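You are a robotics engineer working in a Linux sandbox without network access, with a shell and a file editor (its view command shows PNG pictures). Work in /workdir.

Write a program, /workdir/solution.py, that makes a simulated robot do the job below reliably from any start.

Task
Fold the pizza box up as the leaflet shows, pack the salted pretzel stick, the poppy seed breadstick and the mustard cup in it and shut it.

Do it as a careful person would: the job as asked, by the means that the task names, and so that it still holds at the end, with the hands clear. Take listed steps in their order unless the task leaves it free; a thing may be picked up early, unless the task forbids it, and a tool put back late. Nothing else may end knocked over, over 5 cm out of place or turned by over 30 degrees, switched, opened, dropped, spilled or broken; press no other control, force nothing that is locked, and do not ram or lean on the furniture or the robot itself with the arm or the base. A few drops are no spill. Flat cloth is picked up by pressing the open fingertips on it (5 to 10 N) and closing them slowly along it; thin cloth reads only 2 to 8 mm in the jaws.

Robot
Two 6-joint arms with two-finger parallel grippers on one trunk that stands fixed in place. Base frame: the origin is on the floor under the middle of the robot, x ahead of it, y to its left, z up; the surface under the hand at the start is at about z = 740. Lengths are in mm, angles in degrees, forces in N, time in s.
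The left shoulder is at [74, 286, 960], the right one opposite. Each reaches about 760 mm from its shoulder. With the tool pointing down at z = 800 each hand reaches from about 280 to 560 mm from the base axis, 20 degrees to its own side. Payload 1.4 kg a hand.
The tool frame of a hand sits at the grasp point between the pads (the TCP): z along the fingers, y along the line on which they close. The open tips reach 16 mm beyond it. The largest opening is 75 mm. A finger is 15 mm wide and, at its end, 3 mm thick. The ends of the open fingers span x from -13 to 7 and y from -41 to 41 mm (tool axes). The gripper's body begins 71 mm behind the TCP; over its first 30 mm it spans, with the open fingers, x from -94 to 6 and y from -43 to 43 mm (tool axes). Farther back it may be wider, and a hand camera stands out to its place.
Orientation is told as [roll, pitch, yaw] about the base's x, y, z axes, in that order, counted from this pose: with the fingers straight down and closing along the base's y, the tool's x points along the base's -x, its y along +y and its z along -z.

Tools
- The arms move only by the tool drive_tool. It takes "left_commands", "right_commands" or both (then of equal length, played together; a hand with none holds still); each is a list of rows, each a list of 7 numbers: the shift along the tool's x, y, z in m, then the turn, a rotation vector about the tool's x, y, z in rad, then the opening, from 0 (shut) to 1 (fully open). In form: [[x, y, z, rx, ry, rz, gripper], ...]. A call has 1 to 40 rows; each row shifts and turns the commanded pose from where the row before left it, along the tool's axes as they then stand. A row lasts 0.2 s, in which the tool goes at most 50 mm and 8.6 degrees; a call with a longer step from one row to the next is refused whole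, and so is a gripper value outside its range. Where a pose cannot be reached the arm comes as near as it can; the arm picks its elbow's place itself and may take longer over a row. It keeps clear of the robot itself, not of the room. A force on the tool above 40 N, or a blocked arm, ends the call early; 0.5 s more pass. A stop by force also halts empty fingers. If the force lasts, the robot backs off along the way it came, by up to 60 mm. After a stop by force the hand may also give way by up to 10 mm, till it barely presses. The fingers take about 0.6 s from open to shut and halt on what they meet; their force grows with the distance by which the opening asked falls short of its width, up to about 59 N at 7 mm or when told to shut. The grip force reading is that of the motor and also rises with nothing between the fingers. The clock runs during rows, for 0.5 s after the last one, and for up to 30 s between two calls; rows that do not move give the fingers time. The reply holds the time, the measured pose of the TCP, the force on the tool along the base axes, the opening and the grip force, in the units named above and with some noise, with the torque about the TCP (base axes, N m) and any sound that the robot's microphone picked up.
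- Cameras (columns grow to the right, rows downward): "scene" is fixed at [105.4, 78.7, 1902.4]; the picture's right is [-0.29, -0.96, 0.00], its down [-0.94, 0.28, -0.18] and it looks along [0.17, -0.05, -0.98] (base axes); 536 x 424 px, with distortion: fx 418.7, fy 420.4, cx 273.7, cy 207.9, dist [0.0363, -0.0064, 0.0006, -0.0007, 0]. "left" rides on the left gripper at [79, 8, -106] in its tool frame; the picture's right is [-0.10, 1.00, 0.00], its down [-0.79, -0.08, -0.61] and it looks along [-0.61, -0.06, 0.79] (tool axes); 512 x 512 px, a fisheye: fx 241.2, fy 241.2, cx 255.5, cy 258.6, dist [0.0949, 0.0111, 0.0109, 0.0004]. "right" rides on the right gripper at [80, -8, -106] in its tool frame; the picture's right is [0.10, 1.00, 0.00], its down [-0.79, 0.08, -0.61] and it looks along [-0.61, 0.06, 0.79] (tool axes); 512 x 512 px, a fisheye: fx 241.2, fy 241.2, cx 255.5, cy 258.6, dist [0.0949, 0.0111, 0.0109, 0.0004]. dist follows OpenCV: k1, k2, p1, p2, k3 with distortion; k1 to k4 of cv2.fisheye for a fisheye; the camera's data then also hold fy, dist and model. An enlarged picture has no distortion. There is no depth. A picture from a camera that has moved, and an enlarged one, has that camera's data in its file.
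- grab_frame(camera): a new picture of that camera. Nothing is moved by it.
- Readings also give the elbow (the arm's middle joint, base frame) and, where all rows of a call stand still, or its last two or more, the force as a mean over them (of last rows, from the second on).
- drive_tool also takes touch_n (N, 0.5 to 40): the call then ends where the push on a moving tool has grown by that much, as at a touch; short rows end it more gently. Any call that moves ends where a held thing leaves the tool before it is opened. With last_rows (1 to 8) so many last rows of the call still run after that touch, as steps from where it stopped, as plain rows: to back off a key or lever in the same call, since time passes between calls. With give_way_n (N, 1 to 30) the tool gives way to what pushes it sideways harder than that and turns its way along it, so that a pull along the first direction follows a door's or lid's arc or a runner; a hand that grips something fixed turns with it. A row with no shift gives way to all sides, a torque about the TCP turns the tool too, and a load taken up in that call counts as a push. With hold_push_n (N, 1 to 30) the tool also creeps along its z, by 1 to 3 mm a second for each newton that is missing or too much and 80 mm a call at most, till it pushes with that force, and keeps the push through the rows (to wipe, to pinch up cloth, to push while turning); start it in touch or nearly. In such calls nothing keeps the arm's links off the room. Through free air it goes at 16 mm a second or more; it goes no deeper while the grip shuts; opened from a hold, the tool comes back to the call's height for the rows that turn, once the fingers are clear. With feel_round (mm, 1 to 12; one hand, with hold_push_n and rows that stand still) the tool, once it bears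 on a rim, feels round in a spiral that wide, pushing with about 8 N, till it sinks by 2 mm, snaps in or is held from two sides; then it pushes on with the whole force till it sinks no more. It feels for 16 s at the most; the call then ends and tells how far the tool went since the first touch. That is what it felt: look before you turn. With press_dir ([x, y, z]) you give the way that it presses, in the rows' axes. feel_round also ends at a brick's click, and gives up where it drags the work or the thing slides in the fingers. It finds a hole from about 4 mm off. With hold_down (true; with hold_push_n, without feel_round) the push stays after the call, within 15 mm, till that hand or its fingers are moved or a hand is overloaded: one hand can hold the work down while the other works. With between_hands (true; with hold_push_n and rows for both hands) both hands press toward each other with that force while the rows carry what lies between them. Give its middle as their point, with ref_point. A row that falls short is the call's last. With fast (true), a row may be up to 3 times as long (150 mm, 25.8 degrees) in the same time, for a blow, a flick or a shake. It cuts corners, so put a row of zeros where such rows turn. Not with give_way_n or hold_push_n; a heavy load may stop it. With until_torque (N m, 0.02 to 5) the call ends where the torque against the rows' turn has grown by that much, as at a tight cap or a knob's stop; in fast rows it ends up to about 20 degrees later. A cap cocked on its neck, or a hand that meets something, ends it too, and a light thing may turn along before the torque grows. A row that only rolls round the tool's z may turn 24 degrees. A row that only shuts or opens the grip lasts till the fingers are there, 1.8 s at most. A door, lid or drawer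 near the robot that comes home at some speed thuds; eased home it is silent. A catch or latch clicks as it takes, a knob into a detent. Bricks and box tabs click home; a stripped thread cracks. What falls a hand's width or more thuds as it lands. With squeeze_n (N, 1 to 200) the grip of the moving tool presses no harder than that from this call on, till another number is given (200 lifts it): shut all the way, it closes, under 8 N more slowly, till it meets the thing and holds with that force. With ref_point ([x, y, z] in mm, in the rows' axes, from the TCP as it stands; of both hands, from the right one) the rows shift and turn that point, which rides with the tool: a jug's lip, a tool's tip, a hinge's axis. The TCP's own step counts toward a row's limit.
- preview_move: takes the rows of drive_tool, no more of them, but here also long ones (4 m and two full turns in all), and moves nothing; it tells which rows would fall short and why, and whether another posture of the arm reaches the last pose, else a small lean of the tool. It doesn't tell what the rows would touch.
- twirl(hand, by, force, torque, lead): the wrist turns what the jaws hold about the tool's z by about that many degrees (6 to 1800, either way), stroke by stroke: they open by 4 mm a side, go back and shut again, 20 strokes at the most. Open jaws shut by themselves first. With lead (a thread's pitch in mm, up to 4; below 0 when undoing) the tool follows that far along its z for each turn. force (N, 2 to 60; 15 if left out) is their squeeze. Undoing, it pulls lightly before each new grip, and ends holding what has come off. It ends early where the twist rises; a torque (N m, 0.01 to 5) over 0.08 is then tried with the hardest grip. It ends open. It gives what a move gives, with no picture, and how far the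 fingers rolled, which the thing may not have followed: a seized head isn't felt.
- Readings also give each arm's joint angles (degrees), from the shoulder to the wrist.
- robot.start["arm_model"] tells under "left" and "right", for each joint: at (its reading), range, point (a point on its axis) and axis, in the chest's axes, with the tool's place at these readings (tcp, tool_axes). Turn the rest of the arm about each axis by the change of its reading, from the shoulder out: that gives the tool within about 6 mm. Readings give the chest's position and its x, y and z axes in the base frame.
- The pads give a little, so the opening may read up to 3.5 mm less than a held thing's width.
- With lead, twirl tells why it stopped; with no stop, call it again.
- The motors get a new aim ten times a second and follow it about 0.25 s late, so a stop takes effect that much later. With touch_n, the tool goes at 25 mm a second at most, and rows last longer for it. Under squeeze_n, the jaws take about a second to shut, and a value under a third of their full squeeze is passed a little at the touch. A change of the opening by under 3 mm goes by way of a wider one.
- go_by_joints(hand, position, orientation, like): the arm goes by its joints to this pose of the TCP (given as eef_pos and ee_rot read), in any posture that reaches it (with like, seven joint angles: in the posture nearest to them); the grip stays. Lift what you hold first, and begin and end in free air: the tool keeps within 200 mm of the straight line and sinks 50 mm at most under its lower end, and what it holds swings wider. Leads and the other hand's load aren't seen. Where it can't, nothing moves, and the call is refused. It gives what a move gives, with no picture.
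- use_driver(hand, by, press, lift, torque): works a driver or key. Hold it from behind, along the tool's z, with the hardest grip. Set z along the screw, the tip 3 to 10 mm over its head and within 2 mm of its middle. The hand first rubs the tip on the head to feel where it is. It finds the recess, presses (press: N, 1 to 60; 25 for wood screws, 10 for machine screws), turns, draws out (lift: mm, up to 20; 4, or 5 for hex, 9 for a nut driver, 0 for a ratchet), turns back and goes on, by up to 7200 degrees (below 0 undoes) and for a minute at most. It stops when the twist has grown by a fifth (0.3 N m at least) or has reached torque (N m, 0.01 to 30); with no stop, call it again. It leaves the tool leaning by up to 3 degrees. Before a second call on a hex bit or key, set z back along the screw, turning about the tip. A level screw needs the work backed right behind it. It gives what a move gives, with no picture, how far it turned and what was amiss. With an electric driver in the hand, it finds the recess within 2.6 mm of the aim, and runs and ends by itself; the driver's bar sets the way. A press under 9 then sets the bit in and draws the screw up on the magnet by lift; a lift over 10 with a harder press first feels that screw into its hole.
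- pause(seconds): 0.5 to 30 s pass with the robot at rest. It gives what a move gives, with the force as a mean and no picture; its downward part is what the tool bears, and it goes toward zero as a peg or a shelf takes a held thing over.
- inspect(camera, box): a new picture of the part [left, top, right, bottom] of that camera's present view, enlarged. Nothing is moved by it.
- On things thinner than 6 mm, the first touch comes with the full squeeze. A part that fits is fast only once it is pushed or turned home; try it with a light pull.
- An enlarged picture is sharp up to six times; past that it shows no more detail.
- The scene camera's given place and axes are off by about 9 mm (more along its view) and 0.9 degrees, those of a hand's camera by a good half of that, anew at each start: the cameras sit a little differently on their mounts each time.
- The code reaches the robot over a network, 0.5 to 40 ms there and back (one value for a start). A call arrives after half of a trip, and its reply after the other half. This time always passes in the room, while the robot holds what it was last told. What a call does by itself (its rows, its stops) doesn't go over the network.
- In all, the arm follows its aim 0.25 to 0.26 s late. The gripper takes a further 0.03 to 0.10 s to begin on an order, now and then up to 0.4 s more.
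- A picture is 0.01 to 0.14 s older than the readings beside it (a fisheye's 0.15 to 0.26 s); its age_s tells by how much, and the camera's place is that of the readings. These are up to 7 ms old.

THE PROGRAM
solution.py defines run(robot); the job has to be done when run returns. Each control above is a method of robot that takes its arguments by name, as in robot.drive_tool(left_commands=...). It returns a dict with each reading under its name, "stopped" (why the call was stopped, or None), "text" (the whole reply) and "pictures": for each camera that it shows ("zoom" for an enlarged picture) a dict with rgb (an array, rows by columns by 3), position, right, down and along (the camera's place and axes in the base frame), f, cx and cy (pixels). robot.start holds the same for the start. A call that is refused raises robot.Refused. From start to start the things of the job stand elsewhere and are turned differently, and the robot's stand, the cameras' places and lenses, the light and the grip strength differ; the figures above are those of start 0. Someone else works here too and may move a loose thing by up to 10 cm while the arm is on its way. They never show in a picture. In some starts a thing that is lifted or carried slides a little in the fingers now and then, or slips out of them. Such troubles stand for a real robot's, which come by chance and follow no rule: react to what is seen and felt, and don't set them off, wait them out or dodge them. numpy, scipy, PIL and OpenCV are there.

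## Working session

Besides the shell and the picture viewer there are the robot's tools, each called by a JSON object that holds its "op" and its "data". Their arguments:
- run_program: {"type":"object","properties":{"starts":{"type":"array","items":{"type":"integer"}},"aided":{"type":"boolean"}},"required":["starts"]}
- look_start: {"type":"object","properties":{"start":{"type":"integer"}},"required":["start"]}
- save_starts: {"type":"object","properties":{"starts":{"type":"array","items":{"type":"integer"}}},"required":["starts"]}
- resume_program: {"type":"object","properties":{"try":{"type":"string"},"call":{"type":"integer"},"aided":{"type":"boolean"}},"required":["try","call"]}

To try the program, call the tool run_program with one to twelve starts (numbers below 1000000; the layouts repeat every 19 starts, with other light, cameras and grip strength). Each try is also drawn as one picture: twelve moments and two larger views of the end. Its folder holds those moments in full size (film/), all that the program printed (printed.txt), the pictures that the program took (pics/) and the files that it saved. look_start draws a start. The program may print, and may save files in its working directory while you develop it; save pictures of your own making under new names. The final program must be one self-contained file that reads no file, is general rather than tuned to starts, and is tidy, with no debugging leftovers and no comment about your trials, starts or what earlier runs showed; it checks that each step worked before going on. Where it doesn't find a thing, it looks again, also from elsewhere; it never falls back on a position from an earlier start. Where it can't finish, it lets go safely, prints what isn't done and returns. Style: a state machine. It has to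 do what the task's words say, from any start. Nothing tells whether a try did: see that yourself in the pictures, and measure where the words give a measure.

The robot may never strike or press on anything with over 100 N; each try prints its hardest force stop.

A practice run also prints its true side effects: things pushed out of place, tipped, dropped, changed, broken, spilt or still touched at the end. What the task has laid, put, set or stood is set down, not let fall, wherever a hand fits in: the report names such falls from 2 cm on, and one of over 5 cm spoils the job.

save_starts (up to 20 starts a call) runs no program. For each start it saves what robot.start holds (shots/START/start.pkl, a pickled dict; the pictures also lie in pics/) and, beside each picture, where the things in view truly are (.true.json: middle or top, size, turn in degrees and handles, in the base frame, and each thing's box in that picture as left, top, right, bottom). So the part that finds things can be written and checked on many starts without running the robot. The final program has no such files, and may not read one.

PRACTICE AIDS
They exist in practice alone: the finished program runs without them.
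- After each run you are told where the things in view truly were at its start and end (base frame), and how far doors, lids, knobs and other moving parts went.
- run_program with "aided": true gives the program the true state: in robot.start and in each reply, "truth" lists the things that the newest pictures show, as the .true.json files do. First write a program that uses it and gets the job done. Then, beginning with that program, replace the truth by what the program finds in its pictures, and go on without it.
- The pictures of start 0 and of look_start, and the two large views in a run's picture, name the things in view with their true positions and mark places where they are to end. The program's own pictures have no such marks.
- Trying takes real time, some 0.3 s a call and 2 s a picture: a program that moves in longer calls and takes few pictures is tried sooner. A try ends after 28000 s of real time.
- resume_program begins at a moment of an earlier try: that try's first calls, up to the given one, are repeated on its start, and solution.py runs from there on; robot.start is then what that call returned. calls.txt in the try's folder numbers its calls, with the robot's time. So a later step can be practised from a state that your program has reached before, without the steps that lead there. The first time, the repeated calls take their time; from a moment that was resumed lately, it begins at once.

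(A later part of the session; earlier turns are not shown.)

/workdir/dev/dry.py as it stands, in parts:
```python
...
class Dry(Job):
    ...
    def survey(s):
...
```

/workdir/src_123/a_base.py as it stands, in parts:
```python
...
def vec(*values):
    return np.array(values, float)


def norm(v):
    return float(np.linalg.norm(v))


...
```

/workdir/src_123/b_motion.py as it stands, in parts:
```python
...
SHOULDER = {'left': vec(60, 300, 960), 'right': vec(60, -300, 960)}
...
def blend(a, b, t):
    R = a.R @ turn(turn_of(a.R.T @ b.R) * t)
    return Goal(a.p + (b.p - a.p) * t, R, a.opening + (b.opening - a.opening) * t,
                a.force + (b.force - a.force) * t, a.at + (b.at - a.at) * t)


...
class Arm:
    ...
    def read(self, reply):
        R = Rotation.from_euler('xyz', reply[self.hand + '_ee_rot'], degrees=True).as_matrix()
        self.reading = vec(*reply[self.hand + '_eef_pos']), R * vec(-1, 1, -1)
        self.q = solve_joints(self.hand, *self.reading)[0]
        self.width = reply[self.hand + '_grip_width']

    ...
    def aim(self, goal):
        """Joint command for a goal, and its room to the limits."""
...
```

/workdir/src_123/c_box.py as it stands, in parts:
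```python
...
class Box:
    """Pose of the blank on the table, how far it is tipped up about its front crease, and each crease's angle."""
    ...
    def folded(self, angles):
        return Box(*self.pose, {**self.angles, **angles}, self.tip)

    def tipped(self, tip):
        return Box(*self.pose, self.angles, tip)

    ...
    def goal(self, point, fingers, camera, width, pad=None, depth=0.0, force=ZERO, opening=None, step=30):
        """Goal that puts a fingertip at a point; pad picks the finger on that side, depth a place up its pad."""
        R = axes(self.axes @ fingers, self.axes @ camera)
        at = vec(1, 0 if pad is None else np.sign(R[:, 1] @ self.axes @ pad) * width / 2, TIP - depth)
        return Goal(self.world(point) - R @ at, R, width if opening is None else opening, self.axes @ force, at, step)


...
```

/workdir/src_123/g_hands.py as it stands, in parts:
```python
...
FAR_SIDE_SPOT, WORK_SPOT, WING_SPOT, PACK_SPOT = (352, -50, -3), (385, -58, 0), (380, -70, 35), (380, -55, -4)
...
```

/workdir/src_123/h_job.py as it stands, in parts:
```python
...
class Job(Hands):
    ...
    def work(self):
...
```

View /workdir/m.png

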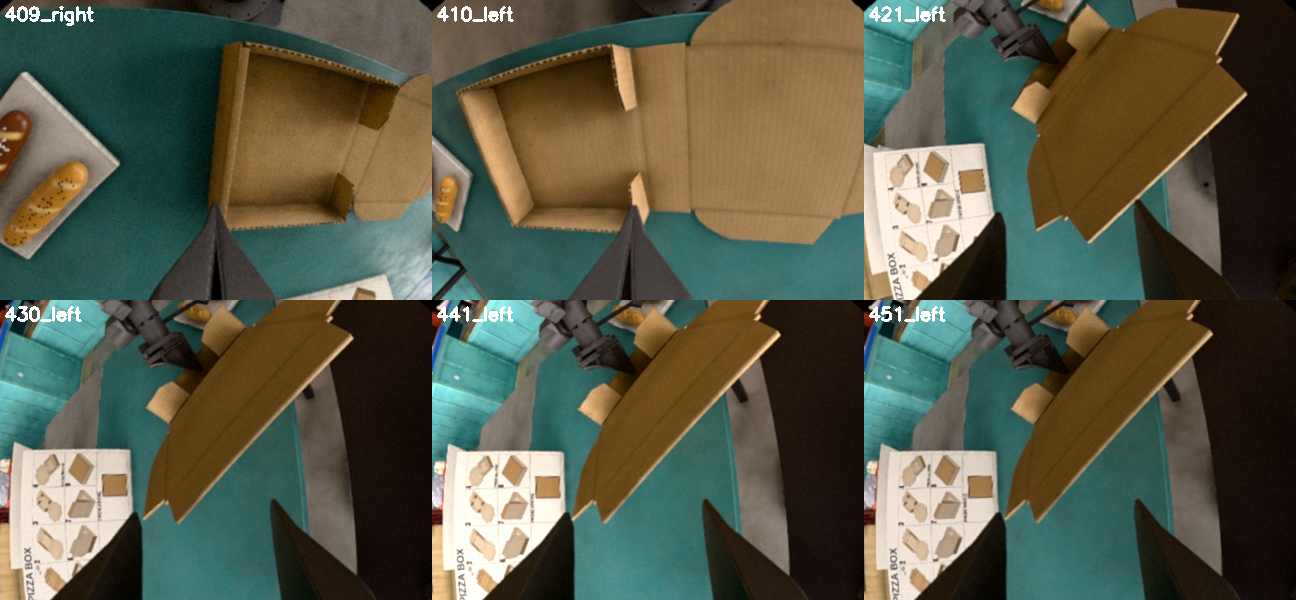

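```bash
cd /workdir && cat > solution.py <<'EOF'
def run(robot):
    print(robot.start['text'][:1200])
EOF
cat dev/rig.py; cat s.sh
```

```text
# ================= development rig
import pickle, inspect as _inspect, time as _time, traceback
np.set_printoptions(precision=1,suppress=True,linewidth=200)
SHORT={'near side':'ns','far side':'fs','front wall':'fw','wall top':'top','inner wall':'in','back wall':'bw','lid':'lid','flap':'flap','near wing':'nW','far wing':'fW','far front ear':'ffe','near front ear':'nfe','far back ear':'fbe','near back ear':'nbe'}
class Rig(Job):
    def __init__(s,robot):
        s.f=open('log.txt','w'); s.truth={}; s.fresh={}; s.n=0; s.raw=[]; s.old={}; s.states=[]; s.lidside=1
        if STATE:
            d=pickle.loads(bytes.fromhex(STATE)); pics=robot.start.get('pictures'); robot.start['pictures']={h:dict(position=ZERO,right=X,down=Y,along=Z) for h in HANDS}
        Job.__init__(s,robot)
        if STATE:
            for h,a in s.arms.items(): a.__dict__.update(d[h]); a.goal=Goal(*d[h]['goal'])
            s.box=Box(*d['box']); s.table=Table.__new__(Table); s.table.edge=d['edge']; s.table.room=cv2.imdecode(d['room'],0).astype('f4')
            s.front,s.rear=(s.arms['right'],s.arms['left'])[::s.box.lid_side]; s.holding={s.arms[h]:'box' for h in d['holding']}; s.packed=list(THINGS[:d['packed']])
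            s.__dict__.update(d['rest']); s.survey=getattr(s,d['state'])
        s.note(robot.start)
    def log(s,*a): print(re.sub(' +',' ',' '.join(map(str,a))).replace('[ ','['),file=s.f,flush=True)
    def dump(s,state):
        d={h:{**a.__dict__,'goal':tuple(a.goal)} for h,a in s.arms.items()}
        d.update(box=(*s.box.pose,s.box.angles,s.box.tip),edge=s.table.edge,room=cv2.imencode('.png',np.uint8(np.minimum(s.table.room,20)))[1],holding=[a.hand for a in s.holding],packed=len(s.packed),state=state,
                 rest={k:getattr(s,k) for k in ('unsure','tries','clicks','n','truth','lidside')})
        open('s%d.hex'%s.n,'w').write(pickle.dumps(d).hex())
    def note(s,r):
        f={x['name'].replace('pizza box ',''):x for x in r.get('truth',[])}
        if 'pizza box' in f: s.lidside=1 if cosd(f['pizza box']['yaw'])>0 else -1
        n,fa=('near','far')[::s.lidside]
        f={k.replace('left',n).replace('right',fa).replace('lid ',''):v for k,v in f.items()}
        for v in f.values(): v['n']=s.n
        s.truth.update(f)
    def ask(s,control,**a):
        s.n+=1; r=Job.ask(s,control,**a); s.note(r)
        if control in('grab_frame','inspect'): s.raw.append(next(iter(r['pictures'].values())))
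        elif control!='preview_move':
            s.moved=s.n
            odd=[l for l in r['text'].split('\n') if not l.startswith(('time','left_','right_','chest','left joints','right joints','stops so'))]
            if odd and (control=='drive_tool' or 'heard' in r['text']): s.log('  !!',s.n,str(odd)[:230])
        return r
    def view(s,arm):
        v=Job.view(s,arm); s.raw[-1]=(s.raw[-1],v.p,v.R,*arm.pose(),arm.width); return v
    def true_box(s):
        PV={'near side':(-96.5,0),'far side':(96.5,0),'back wall':(0,101.5),'front wall':(0,-101.5),'pizza box':(0,0)}
        F={k:v for k,v in s.truth.items() if v['n']>=getattr(s,'moved',0)}
        ang={k:v['now'] for k,v in F.items() if 'now' in v}; tip=F['pizza box']['tilt'] if 'pizza box' in F and s.box.tip else s.box.tip
        a=[];b=[]
        for k,v in F.items():
            if k in PV: a.append((PV[k][0]*s.lidside,-101.5+(PV[k][1]+101.5)*cosd(tip))); b.append(v.get('pivot',v['centre'])[:2])
        if len(a)<2: return None,ang
        a=np.array(a)@[1,1j];b=np.array(b)@[1,1j]; z=((b-b.mean())*np.conj(a-a.mean())).sum()
        if 'pizza box' in F: z+=1e4*np.exp(1j*np.radians(F['pizza box']['yaw']))
        z/=abs(z); o=b.mean()-z*a.mean(); box=Box(o.real,o.imag,np.degrees(np.angle(z)),None,tip)
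        if 'back wall' not in ang and 'flap' in F and 'lid' in F:
            d=box.local(vec(*F['flap']['pivot']))-box.local(vec(*F['lid']['pivot'])); ang['back wall']=(atand(d[2],d[1])+30)%360-30-ang['lid']
        return box,ang
    def changes(s):
        b=s.truth.get('pizza box'); new={SHORT[k]:round(v['now']) for k,v in s.truth.items() if 'now' in v}
        if b: new['box']=(*map(round,b['centre'][:2]),round(b['yaw']),b['tilt'])
        ch={k:v for k,v in new.items() if abs(np.subtract(v,s.old.get(k,0))).max()>1.5}; s.old.update(ch)
        return ' '.join('%s=%s'%kv for kv in ch.items())
    def move(s,ways,**o):
        who=[f.function for f in _inspect.stack(0)[1:3] if f.function!='persist'][0]
        try: Job.move(s,ways,**o)
        finally:
            if s.table and who!='go':
                t=''
                for a in ways:
                    p,R=a.pose(); at=a.goal.at*vec(1,0,0)+vec(0,np.sign(a.goal.at[1])*a.width/2,TIP); q,Rq,j=chain(a.hand,a.q); w=1/(STIFFNESS*FRICTION_LAG+.08)
                    F=np.linalg.lstsq(jacobian(j,q+Rq@at)*w[:,None],a.load()*w,rcond=None)[0]@s.box.axes
                    t+=' %s(%.0f %.0f %.0f) L(%.0f %.0f %.0f) F(%.0f %.0f %.0f)%.0f w%.1f'%(a.hand[0],*s.box.local(p+R@at),*(a.lag()@s.box.axes),*F,norm(s.reply[a.hand+'_ft_force']),a.width)
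                t+=''.join(' H%.0f'%norm(s.reply[a.hand+'_ft_force']) for a in s.pressing if a not in ways)
                s.log('',s.n,who[:8]+t.replace('-0','0'),s.changes())
            elif s.table and max(norm(a.lag()) for a in ways)>6: s.log(' golag',s.n,[a.lag() for a in ways])
    def store(s,kind,**d):
        pickle.dump(dict(d,truth=s.truth,n=s.n,moved=getattr(s,'moved',0)),open('%s%d.pkl'%(kind,s.n),'wb'))
    def look(s,*arms):
        prior,unsure=s.box,dict(s.unsure); s.raw=[]; ok=True
        try: Job.look(s,*arms)
        except Lost:
            ok=False; s.log(' LOST')
            if not TRUTH: raise
        finally:
            raw=list(s.raw)
            if s.truth and SCENE: s.ask('grab_frame',camera='scene')
            tb,ang=s.true_box(); b=s.box
            s.store('look',raw=raw,prior=(*prior.pose,prior.angles,prior.tip),unsure=unsure,true=tb and (*tb.pose,ang,tb.tip),who=_inspect.stack(0)[1].function)
            t=' look %d %s'%(s.n,b.pose)+''.join(' %s=%.0f'%(SHORT[k],b.angles[k]) for k in unsure)
            if tb: e=b.pose-tb.pose; e[2]=wrap(e[2]); t+=' ERR %s'%e+''.join(' %s%+.0f'%(SHORT[k],b.angles[k]-v) for k,v in ang.items() if abs(b.angles[k]-v)>2.5)
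            s.log(t,'|',s.changes())
        if TRUTH: s.box=(tb or s.box).folded({**(prior.angles if TRUTH>1 else s.box.angles),**ang}); s.unsure={}
    def spot_thing(s,arm,t,*a):
        s.raw=[]; f=Job.spot_thing(s,arm,t,*a); c=s.truth.get(t.name)
        s.store('thing',raw=list(s.raw),name=t.name,box=(*s.box.pose,s.box.angles,s.box.tip))
        s.log(' thing',s.n,t.name[:7],'%.2f'%SCORES[-1],f and (f.foot,round(atand(f.axis[1],f.axis[0]))),c and (c['centre'],c['yaw'],c['tilt']))
        return Find(vec(*c['centre'][:2],c['foot_top_z'][0]),rz(c['yaw'])@X) if TRUTH and c else f
    def recover(s,upset):
        s.log('UPSET',s.n,repr(upset)[:300],traceback.extract_tb(upset.__traceback__)[2:4][-1].name); print('UPSET',s.n,str(upset)[:90]); Job.recover(s,upset)
def _wrap(name):
    def state(s):
        if name==STOP: return None
        if name!='survey': s.dump(name)
        s.log('==',name,s.n,'t=%.0f'%s.reply['time']); s.states.append(name)
        r=getattr(Job,name)(s)
        if name=='survey':
            s.log(s.box.pose,[a.cal.round(2).tolist() for a in s.arms.values()],s.table and s.table.edge,[a.cast*100 for a in s.arms.values()])
            if s.table: cv2.imwrite('room.png',np.uint8(np.minimum(s.table.room*8,255)))
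        return r
    state.__doc__=getattr(Job,name).__doc__; setattr(Rig,name,state)
for _n in 'survey fold_sides fold_ears fold_front_wall fold_back_wall fold_wings fold_flap pack shut'.split(): _wrap(_n)
_cal=calibrate
def calibrate(*a):
    r=_cal(*a); RIG.log('misses',r[2],[np.array([x[1].agreement*10 for x in v]) for v in a[1].values()],[len(v[1]) for v in a[2].values()]); return r
def run(robot):
    global RIG
    RIG=Rig(robot); exec(globals().get('HOOK',''),globals(),{'s':RIG}); t0=_time.process_time(); RIG.work()
    print(dict(Counter(RIG.states)).values(),'t',round(RIG.reply['time']),'cpu',round(_time.process_time()-t0),'clicks',RIG.clicks)

def adopt(s):
    for a in s.arms.values(): a.read(s.robot.start); a.adrift=True
    s.resync()
def sprung(s):
    adopt(s); s.expect('front wall', 89, 35, 95); s.expect('wall top', 90, 54, 90); s.expect('inner wall', 89, 5, 113)
def at_roll(s,F=14):
    sprung(s); s.box=Box(387,-46.5,.5,s.box.angles); g=s.rear.goal._replace(opening=0,force=-F*Z,at=TIP*Z); s.move({s.rear:[g,g]}); s.pressing=[s.rear]; s.seat_tabs()
def spikes(s):
    for F in (14,18,22,26,30):
        for k in range(3):
            try:
                g=s.rear.goal._replace(opening=0,force=-F*Z,at=TIP*Z); s.move({s.rear:[g,g]})
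                G=lambda z,o:s.box.goal(vec(0,-98,z),-Z,-X,o)
                if k==0 and F==14: s.move({s.front:[G(90,30)]*3+[G(11,30)]})
                s.move({s.front:[G(11,o) for o in (25,12,0,0,0,0,30,30,30,30)]})
            except Upset as e: s.resync()
    s.move({s.front:[G(90,30)]})
def stopped(s):
    sprung(s); s.box=Box(387,-47.5,.5,s.box.angles); s.pressing=[s.rear]; s.rear.goal=s.rear.goal._replace(opening=0); Job.recover(s,Upset('x'))
def _cleared(s,batch):
    l,r=s.arms.values()
    if globals().get('MARGIN') and s.table and norm(l.goal.p-r.goal.p)<450:
        who=[f.function for f in _inspect.stack(0)[1:6] if f.function not in('persist','move','go','grip')][0]
        for m in (30,15):
            hits=[]
            for name in ('in','+x','-x','+z'):
                rows={a.hand+'_commands':a.rows([c._replace(p=c.p+m*{'in':-a.side*Y/len(batch),'+x':X,'-x':-X,'+z':Z}[name]) for c in cs]) for a,cs in batch.items()}
                if 'other arm' in s.ask('preview_move',**rows)['text']: hits.append(name)
            if not hits: break
            s.log(' NEAR',s.n,who,[a.hand for a in batch],m,hits)
    return Job.cleared(s,batch)
Rig.cleared=_cleared
def feel(s):
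    def go():
        s.need_room=lambda p:None
        for thing in PRETZEL,POPPY:
            arm,find=s.seek(thing); pick,_=plan_grasp(arm,thing,find,s.table.spot(s.box,*PACK_SPOT))
            low=lambda:min((arm.pose()[0]+arm.pose()[1]@vec(x,y,TIP))[2] for x in(-3,5) for y in(-30,30))-find.foot[2]
            s.move({arm:[raised(pick,45,opening=59),raised(pick,5,opening=59)]}); a=low()
            s.move({arm:[raised(pick,-4.5,opening=59,force=-2.5*Z,at=TIP*Z)]*2}); e=low()
            t='%s lean %.0f free(9.5) %.1f touch %.1f'%(thing.name[:5],np.degrees(np.arccos(-pick.R[2,2])),a,e)
            for h in (8,13) if thing is POPPY else (5,11):
                g=raised(pick,e+h-4.5); s.move({arm:[g._replace(opening=59)]*2}); b=low()-e; t0=s.reply['time']
                try:
                    s.move({arm:[g]*3},squeeze_n=4); t+=' | h%d(%.1f) dt%.1f w%.1f f%.1f'%(h,b,s.reply['time']-t0,arm.width,s.reply['right_grasp_force'])
                    s.move({arm:[raised(g,30,step=8),raised(g,70,step=20),raised(g,70,step=30)._replace(R=g.R@rz(0))]}); s.wait(3); s.picture('right'); c=s.truth[thing.name]; t+=' z%.0f tilt%.0f'%(c['centre'][2],c['tilt'])
                    s.move({arm:[raised(g,20,step=15),raised(g,2,step=5)]}); s.move({arm:[raised(g,2,opening=59)]*3})
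                except Upset as u: t+=' SLIP'; s.resync()
            s.move({arm:[raised(g,90,opening=59)]},squeeze_n=200); print(t)
    s.fold_sides=go
python3 dev/sum.py $1 | sed -E 's/Upset//g; s/<[0-9]+ \[.stopped[^>]*>//g; s/ \(array\(\[[0-9]?//g' | cut -c5-${2:-700}
```

{"op": "resume_program", "data": {"try": "123_start125", "call": 392}}

```text
start 125: the program ran to its end; ended at 476 s after 0 calls; force stops 0; side effects: snack box front is still touched; snack box inner is still touched; picture: runs/124_start125/film.png
truly, at the start (base frame, mm): pizza box middle [409.0, 7.0, 741.0], turned 16.0 degrees; salted pretzel stick middle [393.0, -417.0, 766.0], turned 133.0 degrees; pizza box inside top [408.0, 8.0, 743.0], turned 16.0 degrees; poppy seed breadstick middle [446.0, -371.0, 766.0], turned 128.0 degrees; mustard cup middle [575.0, 519.0, 755.0], turned 124.0 degrees; pizza box back wall middle [373.0, 129.0, 741.0], turned to -0.0 degrees (shut 90.0, open 0.0); pizza box left back ear middle [256.0, 94.0, 741.0], turned to 0.0 degrees (shut 90.0, open 0.0); pizza box left front ear middle [327.0, -150.0, 741.0], turned to -0.0 degrees (shut 90.0, open 0.0); pizza box lid middle [339.0, 246.0, 741.0], turned to 0.0 degrees (shut 90.0, open 0.0); pizza box left lid wing middle [231.0, 218.0, 741.0], turned to 0.0 degrees (shut 90.0, open 0.0); pizza box left side middle [292.0, -28.0, 741.0], turned to 0.0 degrees (shut 90.0, open 0.0); pizza box right back ear middle [491.0, 162.0, 741.0], turned to 0.0 degrees (shut 90.0, open 0.0); pizza box front wall middle [445.0, -116.0, 741.0], turned to -0.0 degrees (shut 90.0, open 0.0); pizza box wall top middle [453.0, -143.0, 741.0], turned to -0.0 degrees (shut 90.0, open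 0.0); pizza box inner wall middle [461.0, -171.0, 741.0], turned to 0.0 degrees (shut 90.0, open 0.0); pizza box right lid wing middle [446.0, 281.0, 741.0], turned to 0.0 degrees (shut 90.0, open 0.0)
truly, at the end (base frame, mm): pizza box middle [384.0, -92.0, 807.0], turned 35.0 degrees; salted pretzel stick middle [393.0, -417.0, 766.0], turned 133.0 degrees; pizza box inside top [384.0, -92.0, 809.0], turned 35.0 degrees; poppy seed breadstick middle [446.0, -371.0, 766.0], turned 128.0 degrees; mustard cup middle [575.0, 519.0, 755.0], turned 124.0 degrees; pizza box inner wall middle [435.0, -166.0, 765.0], turned to 95.4 degrees (shut 90.0, open 0.0); pizza box front wall middle [437.0, -170.0, 761.0], turned to 89.5 degrees (shut 90.0, open 0.0); pizza box wall top middle [445.0, -181.0, 782.0], turned to 85.2 degrees (shut 90.0, open 0.0); pizza box left front ear middle [380.0, -206.0, 763.0], turned to 89.6 degrees (shut 90.0, open 0.0); pizza box lid flap middle [211.0, 157.0, 1011.0], turned to 0.0 degrees (shut 90.0, open 0.0); pizza box left side middle [313.0, -161.0, 826.0], turned to 89.0 degrees (shut 90.0, open 0.0); pizza box right side middle [473.0, -51.0, 826.0], turned to 89.0 degrees (shut 90.0, open 0.0); pizza box lid middle [268.0, 75.0, 950.0], turned to -3.2 degrees (shut 90.0, open 0.0); pizza box right lid wing middle [359.0, 141.0, 952.0], turned to 0.0 degrees (shut 90.0, open 0.0); pizza box right back ear middle [408.0, -7.0, 888.0], turned to 95.7 degrees (shut 90.0, open 0.0); pizza box left back ear middle [294.0, -83.0, 890.0], turned to 89.5 degrees (shut 90.0, open 0.0)
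truly, parts that move: pizza box back wall turns from 90 (shut) to 0 (open) degrees: -0 at the start, -6.2 to 0.3 on the way, -6.2 at the end; pizza box left back ear turns from 90 (shut) to 0 (open) degrees: 0 at the start, -4.8 to 153 on the way, 89.5 at the end; pizza box left front ear turns from 90 (shut) to 0 (open) degrees: -0 at the start, -4.8 to 140 on the way, 89.6 at the end; pizza box lid turns from 90 (shut) to 0 (open) degrees: 0 at the start, -3.2 to 0.2 on the way, -3.2 at the end; pizza box left lid wing turns from 90 (shut) to 0 (open) degrees: 0 at the start, 0 to 0 on the way, 0 at the end; pizza box left side turns from 90 (shut) to 0 (open) degrees: 0 at the start, 0 to 136.9 on the way, 89 at the end; pizza box right back ear turns from 90 (shut) to 0 (open) degrees: 0 at the start, -6.8 to 163.4 on the way, 95.7 at the end; pizza box front wall turns from 90 (shut) to 0 (open) degrees: -0 at the start, -0 to 92.2 on the way, 89.5 at the end
left hand would fall short: row 6 (row 6: joint 4 at its end (1 is at the shoulder); short by 5.0 mm and 3.0 degrees; no clear posture reaches the last pose from here; it does with the tool turned by [5.0, 10.0, -10.0] degrees about the base axes)
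```

```bash
cd /workdir && cat > dev/bw.py <<'EOF'
import sys
sys.argv=['x']
exec(open('/workdir/dev/dry.py').read())
class D2(Dry):
    def crease_back_wall(s):
        s.box=s.box.folded({'back wall':s.k}); s.Q=[]; Dry.crease_back_wall(s)
        print(s.k,s.box.pose,s.box.tip)
        for who,h,g in s.Q[:2]+s.Q[15:30:3]:
            q,r=s.arms[h].aim(g); print('   ',h,g.p.round(),round(r),q.round())
        raise SystemExit
for k in (0,-6,-10,-16):
    d=D2(11); d.k=k
    try: d.work()
    except SystemExit: pass
EOF
python3 dev/bw.py; grep -h -A3 "== fold_back_wall" runs/*/log.txt | grep "look.*bw=" | head -5; grep -h "look.* bw=-\?[0-9]\+ " runs/{09,10}*/log.txt | grep -o "bw=-\?[0-9]* \(ERR\|.\)" | cut -d' ' -f1 | sort | uniq -c | sort -k2 | tr '\n' ' '; cat src/c_box.py
```

```text
0 [380. -70.  35.] 24
    left [ 180.  164. 1084.] 21 [ -4. -50. 125.  68. -37.  52.]
    left [ 222.  105. 1023.] 34 [-28. -44. 140.  36. -21.  72.]
    left [ 221.  107. 1018.] 35 [-28. -42. 139.  38. -20.  71.]
    left [223. 103. 997.] 39 [-32. -34. 135.  42. -14.  72.]
    left [235.  86. 966.] 43 [-37. -22. 131.  41.  -9.  74.]
    left [272.  33. 972.] 27 [-43.   6. 100.  60.  -2.  79.]
    right [ 437. -152.  777.] 55 [ 20.  35. 110.  17.   8.  13.]
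-6 [380. -70.  35.] 24
    left [ 169.  181. 1056.] 14 [ 17. -54. 134.  75. -52.  30.]
    left [ 214.  117. 1003.] 23 [-22. -53. 151.  30. -27.  70.]
    left [ 213.  118. 1002.] 26 [-23. -50. 148.  32. -25.  70.]
    left [218. 111. 989.] 34 [-30. -39. 140.  39. -17.  70.]
    left [234.  89. 965.] 42 [-36. -23. 132.  41.  -9.  74.]
    left [272.  33. 972.] 27 [-43.   6. 100.  60.  -2.  79.]
    right [ 437. -152.  777.] 55 [ 20.  35. 110.  17.   8.  13.]
-10 [380. -70.  35.] 24
    left [ 162.  191. 1037.] 2 [ 32. -51. 139.  87. -60.   5.]
    left [209. 124. 989.] 16 [-18. -58. 158.  26. -32.  69.]
    left [208. 125. 990.] 20 [-19. -55. 154.  29. -29.  68.]
    left [214. 116. 984.] 30 [-28. -42. 143.  37. -18.  70.]
    left [232.  90. 964.] 41 [-36. -24. 133.  40. -10.  74.]
    left [272.  33. 972.] 27 [-43.   6. 100.  60.  -2.  79.]
    right [ 437. -152.  777.] 55 [ 20.  35. 110.  17.   8.  13.]
-16 [380. -70.  35.] 24
    left [ 153.  204. 1006.] -14 [ 53. -37. 149.  88. -61. -38.]
    left [202. 133. 967.] 6 [-11. -66. 168.  20. -40.  68.]
    left [202. 134. 972.] 12 [-13. -63. 162.  25. -37.  66.]
    left [209. 123. 975.] 25 [-25. -47. 148.  35. -22.  68.]
    left [231.  92. 962.] 39 [-36. -25. 134.  39. -10.  73.]
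    left [272.  33. 972.] 27 [-43.   6. 100.  60.  -2.  79.]
    right [ 437. -152.  777.] 55 [ 20.  35. 110.  17.   8.  13.]
 look 427 [378.5 -69.8  35.5] bw=41 ERR [-1.7  5.4  0.8] | 
 look 406 [381.5 -63.7  35.4] bw=41 ERR [-1.4  5.5  1. ] | 
 look 437 [379.2  65.6 144.7] bw=40 ERR [-8.4 -4.3 -0.2] in-5 top+3 fbe+3 | 
 look 409 [379.1 -64.8  35.6] bw=39 ERR [  6.8 -10.9  -1.6] in-10 top+8 fbe+3 | 
 look 500 [379. -65.4 35.7] bw=40 ERR [3.6 -3.4 -0.4] in-5 top+4 fbe+6 | 
      1 bw=-3       5 bw=-4      11 bw=-5       3 bw=-6       2 bw=24       6 bw=25       8 bw=26      62 bw=27      30 bw=28      14 bw=29       2 bw=32       1 bw=33       8 bw=34       6 bw=35       6 bw=36      11 bw=37      12 bw=38      22 bw=39      12 bw=40       1 bw=47       1 bw=51       3 bw=53       1 bw=54       5 bw=86       7 bw=87       7 bw=88       2 bw=90 # ---------------------------------------------------------------- the blank

def mirrored(polygon):
    return [(-u, v) for u, v in polygon][::-1]


def symmetric(half):
    return half + mirrored(half)


# Box frame: u across the blank and away from the robot, v toward the lid, z up from the table.
Panel = namedtuple('Panel', 'parent pivot out outline')
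WALL = 51.5
SIDE = [(96.5, -99.5), (148, -99.5), (148, 99.5), (96.5, 99.5)]
FRONT_EAR = [(99.5, -159), (135, -159), (146, -138), (146, -98.2), (99.5, -98.2)]
BACK_EAR = [(100.5, 98.2), (146, 98.2), (146, 137), (136, 157), (100.5, 157)]
WING = [(92.2, 158.5), (101, 161), (110, 166.5), (119, 176), (126.5, 187), (136, 206), (136, 323), (92.2, 340)]
PANELS = {
    'base': Panel(None, ZERO, Y, symmetric([(96.5, -101.5), (96.5, 101.5)])),
    'far side': Panel('base', 96.5 * X, X, SIDE),
    'near side': Panel('base', -96.5 * X, -X, mirrored(SIDE)),
    'far front ear': Panel('far side', -98.2 * Y, -Y, FRONT_EAR),
    'near front ear': Panel('near side', -98.2 * Y, -Y, mirrored(FRONT_EAR)),
    'far back ear': Panel('far side', 98.2 * Y, Y, BACK_EAR),
    'near back ear': Panel('near side', 98.2 * Y, Y, mirrored(BACK_EAR)),
    'front wall': Panel('base', -101.5 * Y, -Y, symmetric([(98, -152.7), (98, -101.5)])),
    'wall top': Panel('front wall', -152.7 * Y, -Y, symmetric([(94.5, -159.6), (94.5, -152.7)])),
    'inner wall': Panel('wall top', -159.6 * Y, -Y,
                        symmetric([(36, -210), (39, -213), (68, -213), (71, -210), (91, -210), (94, -159.6)])),
    'back wall': Panel('base', 101.5 * Y, Y, symmetric([(97, 101.5), (97, 152.5)])),
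    'lid': Panel('back wall', 152.5 * Y, Y, symmetric([(92.2, 152.5), (92.2, 345.5)])),
    'far wing': Panel('lid', 92.2 * X, X, WING),
    'near wing': Panel('lid', -92.2 * X, -X, mirrored(WING)),
    'flap': Panel('lid', 345.5 * Y, Y, symmetric([(88, 345.5), (75.5, 390)])),
}
SIDES, WINGS = ('near side', 'far side'), ('near wing', 'far wing')


class Box:
    """Pose of the blank on the table, how far it is tipped up about its front crease, and each crease's angle."""

    def __init__(self, x, y, yaw, angles=None, tip=0.0):
        self.pose = vec(x, y, yaw)
        self.angles = angles or dict.fromkeys(PANELS, 0.0)
        self.tip = tip
        self.lid_side = 1 if cosd(yaw) > 0 else -1
        level, pivot = rz(yaw) * vec(self.lid_side, 1, 1), PANELS['front wall'].pivot + 1.5 * Z
        self.axes = level @ rx(tip)
        self.origin = vec(x, y, TABLE) + (level - self.axes) @ pivot

    def moved(self, change):
        return Box(*(self.pose + change), self.angles, self.tip)

    def folded(self, angles):
        return Box(*self.pose, {**self.angles, **angles}, self.tip)

    def tipped(self, tip):
        return Box(*self.pose, self.angles, tip)

    def unmirrored(self, x, y, yaw):
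        """A pose of this box as it would be with the lid on the left, or the other way round."""
        return x, y * self.lid_side, wrap(yaw if self.lid_side > 0 else 180 - yaw)

    def near(self, other, slack):
        x, y, yaw = other.pose - self.pose
        return (abs(vec(x, y, wrap(yaw))) < slack).all()

    def lid_angle(self):
        return self.angles['back wall'] + self.angles['lid']

    def frames(self):
        """For each panel, the rotation and shift that take it from the flat blank to its place in the box frame."""
        frames = {}
        for name, panel in PANELS.items():
            R, t = frames.get(panel.parent, (np.eye(3), 1.5 * Z))
            fold = turn(cross(panel.out, Z) * self.angles[name])
            frames[name] = R @ fold, t + R @ (panel.pivot - fold @ panel.pivot)
        return frames

    def place(self, flat, owner):
        """Where points of the flat blank are in the box frame; owner numbers their panels."""
        R, t = map(np.array, zip(*self.frames().values()))
        return np.einsum('nij,...nj->...ni', R[owner], flat) + t[owner]

    def hinge(self, name, along=0.0):
        """A point of a crease, the way to the panel's free edge, and the way in which it folds."""
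        panel = PANELS[name]
        R, t = self.frames()[name]
        return R @ (panel.pivot + along * abs(cross(panel.out, Z))) + t, R @ panel.out, R[:, 2]

    def world(self, point):
        return self.origin + np.asarray(point) @ self.axes.T

    def local(self, point):
        return (point - self.origin) @ self.axes

    def goal(self, point, fingers, camera, width, pad=None, depth=0.0, force=ZERO, opening=None, step=30):
        """Goal that puts a fingertip at a point; pad picks the finger on that side, depth a place up its pad."""
        R = axes(self.axes @ fingers, self.axes @ camera)
        at = vec(1, 0 if pad is None else np.sign(R[:, 1] @ self.axes @ pad) * width / 2, TIP - depth)
        return Goal(self.world(point) - R @ at, R, width if opening is None else opening, self.axes @ force, at, step)


def draw_blank():
    """Map of the flat blank with the number of the panel at each millimetre."""
    chart = np.full((620, 320), -1, np.int16)
    for number, panel in enumerate(PANELS.values()):
        cv2.fillPoly(chart, [np.int32((np.array(panel.outline) + (160, 220)) * 16)], number, shift=4)
    return chart


def panel_at(flat, chart=draw_blank()):
    return chart[np.clip(flat[..., 1] + 220.5, 0, 619).astype(int), np.clip(flat[..., 0] + 160.5, 0, 319).astype(int)]


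def trace_rims():
    """Points all round each panel, the way out of the panel there, and the panel's number."""
    rows = []
    for number, panel in enumerate(PANELS.values()):
        corners = [vec(*corner, 0) for corner in panel.outline]
        for a, b in zip(corners, corners[1:] + corners[:1]):
            count = max(1, round(norm(b - a) / 6))
            rows += [(a + (b - a) * (i + .5) / count, cross(unit(b - a), Z), number) for i in range(count)]
    return map(np.array, zip(*rows))


RIM, RIM_OUT, RIM_PANEL = trace_rims()
RIM_NEIGHBOUR = np.where(panel_at(RIM + RIM_OUT * 1.1) < 0, -1, panel_at(RIM + RIM_OUT * 2))


def moving_with(names):
    """For each panel, whether it moves with one of these creases."""
    moves = {None: False}
    for name, panel in PANELS.items():
        moves[name] = name in names or moves[panel.parent]
    return np.array([moves[name] for name in PANELS])


def first_hit(box, eye, points):
    """At what share of the way from the eye to each point (box frame) the first panel lies."""
    nearest = np.full(points.shape[:-1], np.inf)
    for number, (R, t) in enumerate(box.frames().values()):
        start, way = (eye - t) @ R, (points - eye) @ R
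        share = -start[2] / (way[..., 2] + 1e-9)
        hit = (share > 0) & (panel_at(start + way * share[..., None]) == number)
        nearest[hit] = np.minimum(nearest, share)[hit]
    return nearest
```

```bash
cd /workdir && cat > dev/bw2.py <<'EOF'
import sys
sys.argv=['x']
exec(open('/workdir/dev/dry.py').read())
d=Dry(11); d.survey(); arm=d.rear
def ev(u,lx,lz,spot=WING_SPOT):
    out=[]
    for start in (0,-6,-10,-16):
        W=[];RR=[]
        for k in product((-12,12),(-15,15),(-3,3)):
            box=Box(*(vec(*spot)+k),None,40)
            def on_flap(tip, angle, back=0):
                state = box.tipped(tip).folded({'back wall': angle})
                hinge, o, inward = state.hinge('lid', u)
                return state.goal(hinge + o * (168 + back), -o+(lx*X-lz*inward)*(back>0), -X, 0)
            a,b=on_flap(40,start,95),on_flap(40,start)
            G=[blend(a,b,t) for t in np.linspace(0,1,6)]
            W.append([min(arm.aim(g)[1] for g in G[:-1]),arm.aim(b)[1],min(arm.aim(on_flap(*s))[1] for s in ((20,30),(0,65),(0,91),(24,42),(24,42,95)))])
            RR.append(min(norm((g.p-g.R@vec(44,0,166.7)-SHOULDER['left'])[:2]) for g in G))
        out.append('%s r%d'%(np.min(W,0).round().astype(int),min(RR)))
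    print(u,lx,lz,spot,*out)
for u in (-30,0,20):
    for lx,lz in ((0,0),(0,.2),(-.2,0),(.2,0),(-.2,.2),(0,.35)): ev(u,lx,lz)
for sp in ((400,-80,35),(400,-90,30),(380,-70,25),(380,-70,45)): ev(-30,0,0,sp); ev(-30,0,.2,sp)
EOF
python3 dev/bw2.py; grep -n "def spot" -A28 src/e_survey.py
```

```text
-30 0 0 (380, -70, 35) [ 8 32  2] r52 [-6 21  2] r34 [-28  14   2] r22 [-34   4   2] r20
-30 0 0.2 (380, -70, 35) [ 8 32 -9] r72 [ 4 21 -9] r47 [-4 14 -9] r36 [-26   4  -9] r20
-30 -0.2 0 (380, -70, 35) [ 0 32 -2] r86 [-7 21 -2] r67 [-17  14  -2] r59 [-21   4  -2] r49
-30 0.2 0 (380, -70, 35) [17 32  2] r31 [-15  21   2] r2 [-51  14   2] r10 [-43   4   2] r5
-30 -0.2 0.2 (380, -70, 35) [  0  32 -13] r100 [ -2  21 -13] r80 [ -6  14 -13] r67 [-15   4 -13] r54
-30 0 0.35 (380, -70, 35) [  5  32 -20] r90 [  5  21 -20] r60 [  3  14 -20] r46 [-13   4 -20] r28
0 0 0 (380, -70, 35) [ 8 33  1] r77 [-2 22  1] r57 [-15  15   1] r51 [-20   5   1] r50
0 0 0.2 (380, -70, 35) [  7  33 -10] r92 [  5  22 -10] r71 [ -1  15 -10] r58 [-13   5 -10] r50
0 -0.2 0 (380, -70, 35) [-1 33 -4] r109 [-6 22 -4] r93 [-12  15  -4] r85 [-14   5  -4] r76
0 0.2 0 (380, -70, 35) [18 33  1] r45 [ 1 22  1] r27 [-27  15   1] r14 [-37   5   1] r21
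0 -0.2 0.2 (380, -70, 35) [ -1  33 -15] r122 [ -2  22 -15] r103 [ -4  15 -15] r92 [ -8   5 -15] r79
0 0 0.35 (380, -70, 35) [  5  33 -21] r107 [  6  22 -21] r83 [  5  15 -21] r69 [ -4   5 -21] r54
20 0 0 (380, -70, 35) [ 9 34  0] r91 [ 0 24  0] r75 [-8 17  0] r71 [-14   6   0] r70
20 0 0.2 (380, -70, 35) [  7  34 -11] r107 [  6  24 -11] r86 [  1  17 -11] r76 [ -6   6 -11] r70
20 -0.2 0 (380, -70, 35) [-1 34 -6] r125 [-4 24 -6] r111 [-9 17 -6] r103 [-11   6  -6] r94
20 0.2 0 (380, -70, 35) [19 34  0] r61 [ 5 24  0] r41 [-13  17   0] r34 [-22   6   0] r39
20 -0.2 0.2 (380, -70, 35) [ -1  34 -17] r137 [ -1  24 -17] r119 [ -3  17 -17] r108 [ -5   6 -17] r97
20 0 0.35 (380, -70, 35) [  5  34 -22] r120 [  7  24 -22] r99 [  5  17 -22] r85 [  0   6 -22] r73
-30 0 0 (400, -80, 35) [17 33 -2] r73 [12 22 -2] r54 [ 3 15 -2] r42 [-20   4  -2] r30
-30 0 0.2 (400, -80, 35) [ 13  33 -10] r94 [ 13  22 -10] r67 [ 10  15 -10] r55 [ -3   4 -10] r38
-30 0 0 (400, -90, 30) [17 35 -5] r104 [14 25 -5] r87 [10 17 -5] r77 [-2  6 -5] r70
-30 0 0.2 (400, -90, 30) [ 12  35 -11] r120 [ 13  25 -11] r99 [ 13  17 -11] r88 [  8   6 -11] r75
-30 0 0 (380, -70, 25) [ 3 37 -1] r117 [-2 26 -1] r107 [-7 20 -1] r106 [-10  10  -1] r106
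-30 0 0.2 (380, -70, 25) [  3  37 -12] r130 [  2  26 -12] r114 [  0  20 -12] r108 [ -3  10 -12] r106
-30 0 0 (380, -70, 45) [-12  10   3] r36 [-59   8   3] r7 [-60   7   3] r6 [-55   4   3] r4
-30 0 0.2 (380, -70, 45) [-5 10 -8] r61 [-24   8  -8] r28 [-55   7  -8] r9 [-57   4  -8] r8
78:    def spot(self, box, x, y, yaw):
79-        """The box standing clear of everything, as near as may be to a pose that is told for a lid on the left."""
80-        wish = Box(*box.unmirrored(x, y, yaw), box.angles)
81-        rim = box.place(RIM, RIM_PANEL)[::3]
82-        rim = rim[rim[:, 2] < 60]
83-        rim = np.vstack([rim, [vec(u, rim[:, 1].min() - 22, 0) for u in (-10, 15, 40)]])
84-        shifts = np.array(list(product(range(-40, 41, 4), range(-100, 101, 5), [0])), float)
85-        choices = []
86-        for swing in range(-12, 13, 3):
87-            points = wish.moved(swing * Z).world(rim) + shifts[:, None]
88-            crowding = np.maximum(16 - sample(self.room, (points[..., :2] - self.CORNER) / self.CELL), 0)
89-            overhang = np.maximum(self.edge + 45 - x - shifts[:, 0], 0)
90-            cost = (crowding ** 2).sum(1) / 40 + overhang + shifts ** 2 @ vec(15, 30, 1) ** -2 + (swing / 6) ** 2
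91-            choices.append((cost.min(), *shifts[cost.argmin(), :2], swing))
92-        return wish.moved(min(choices)[1:])
93-
94-
```

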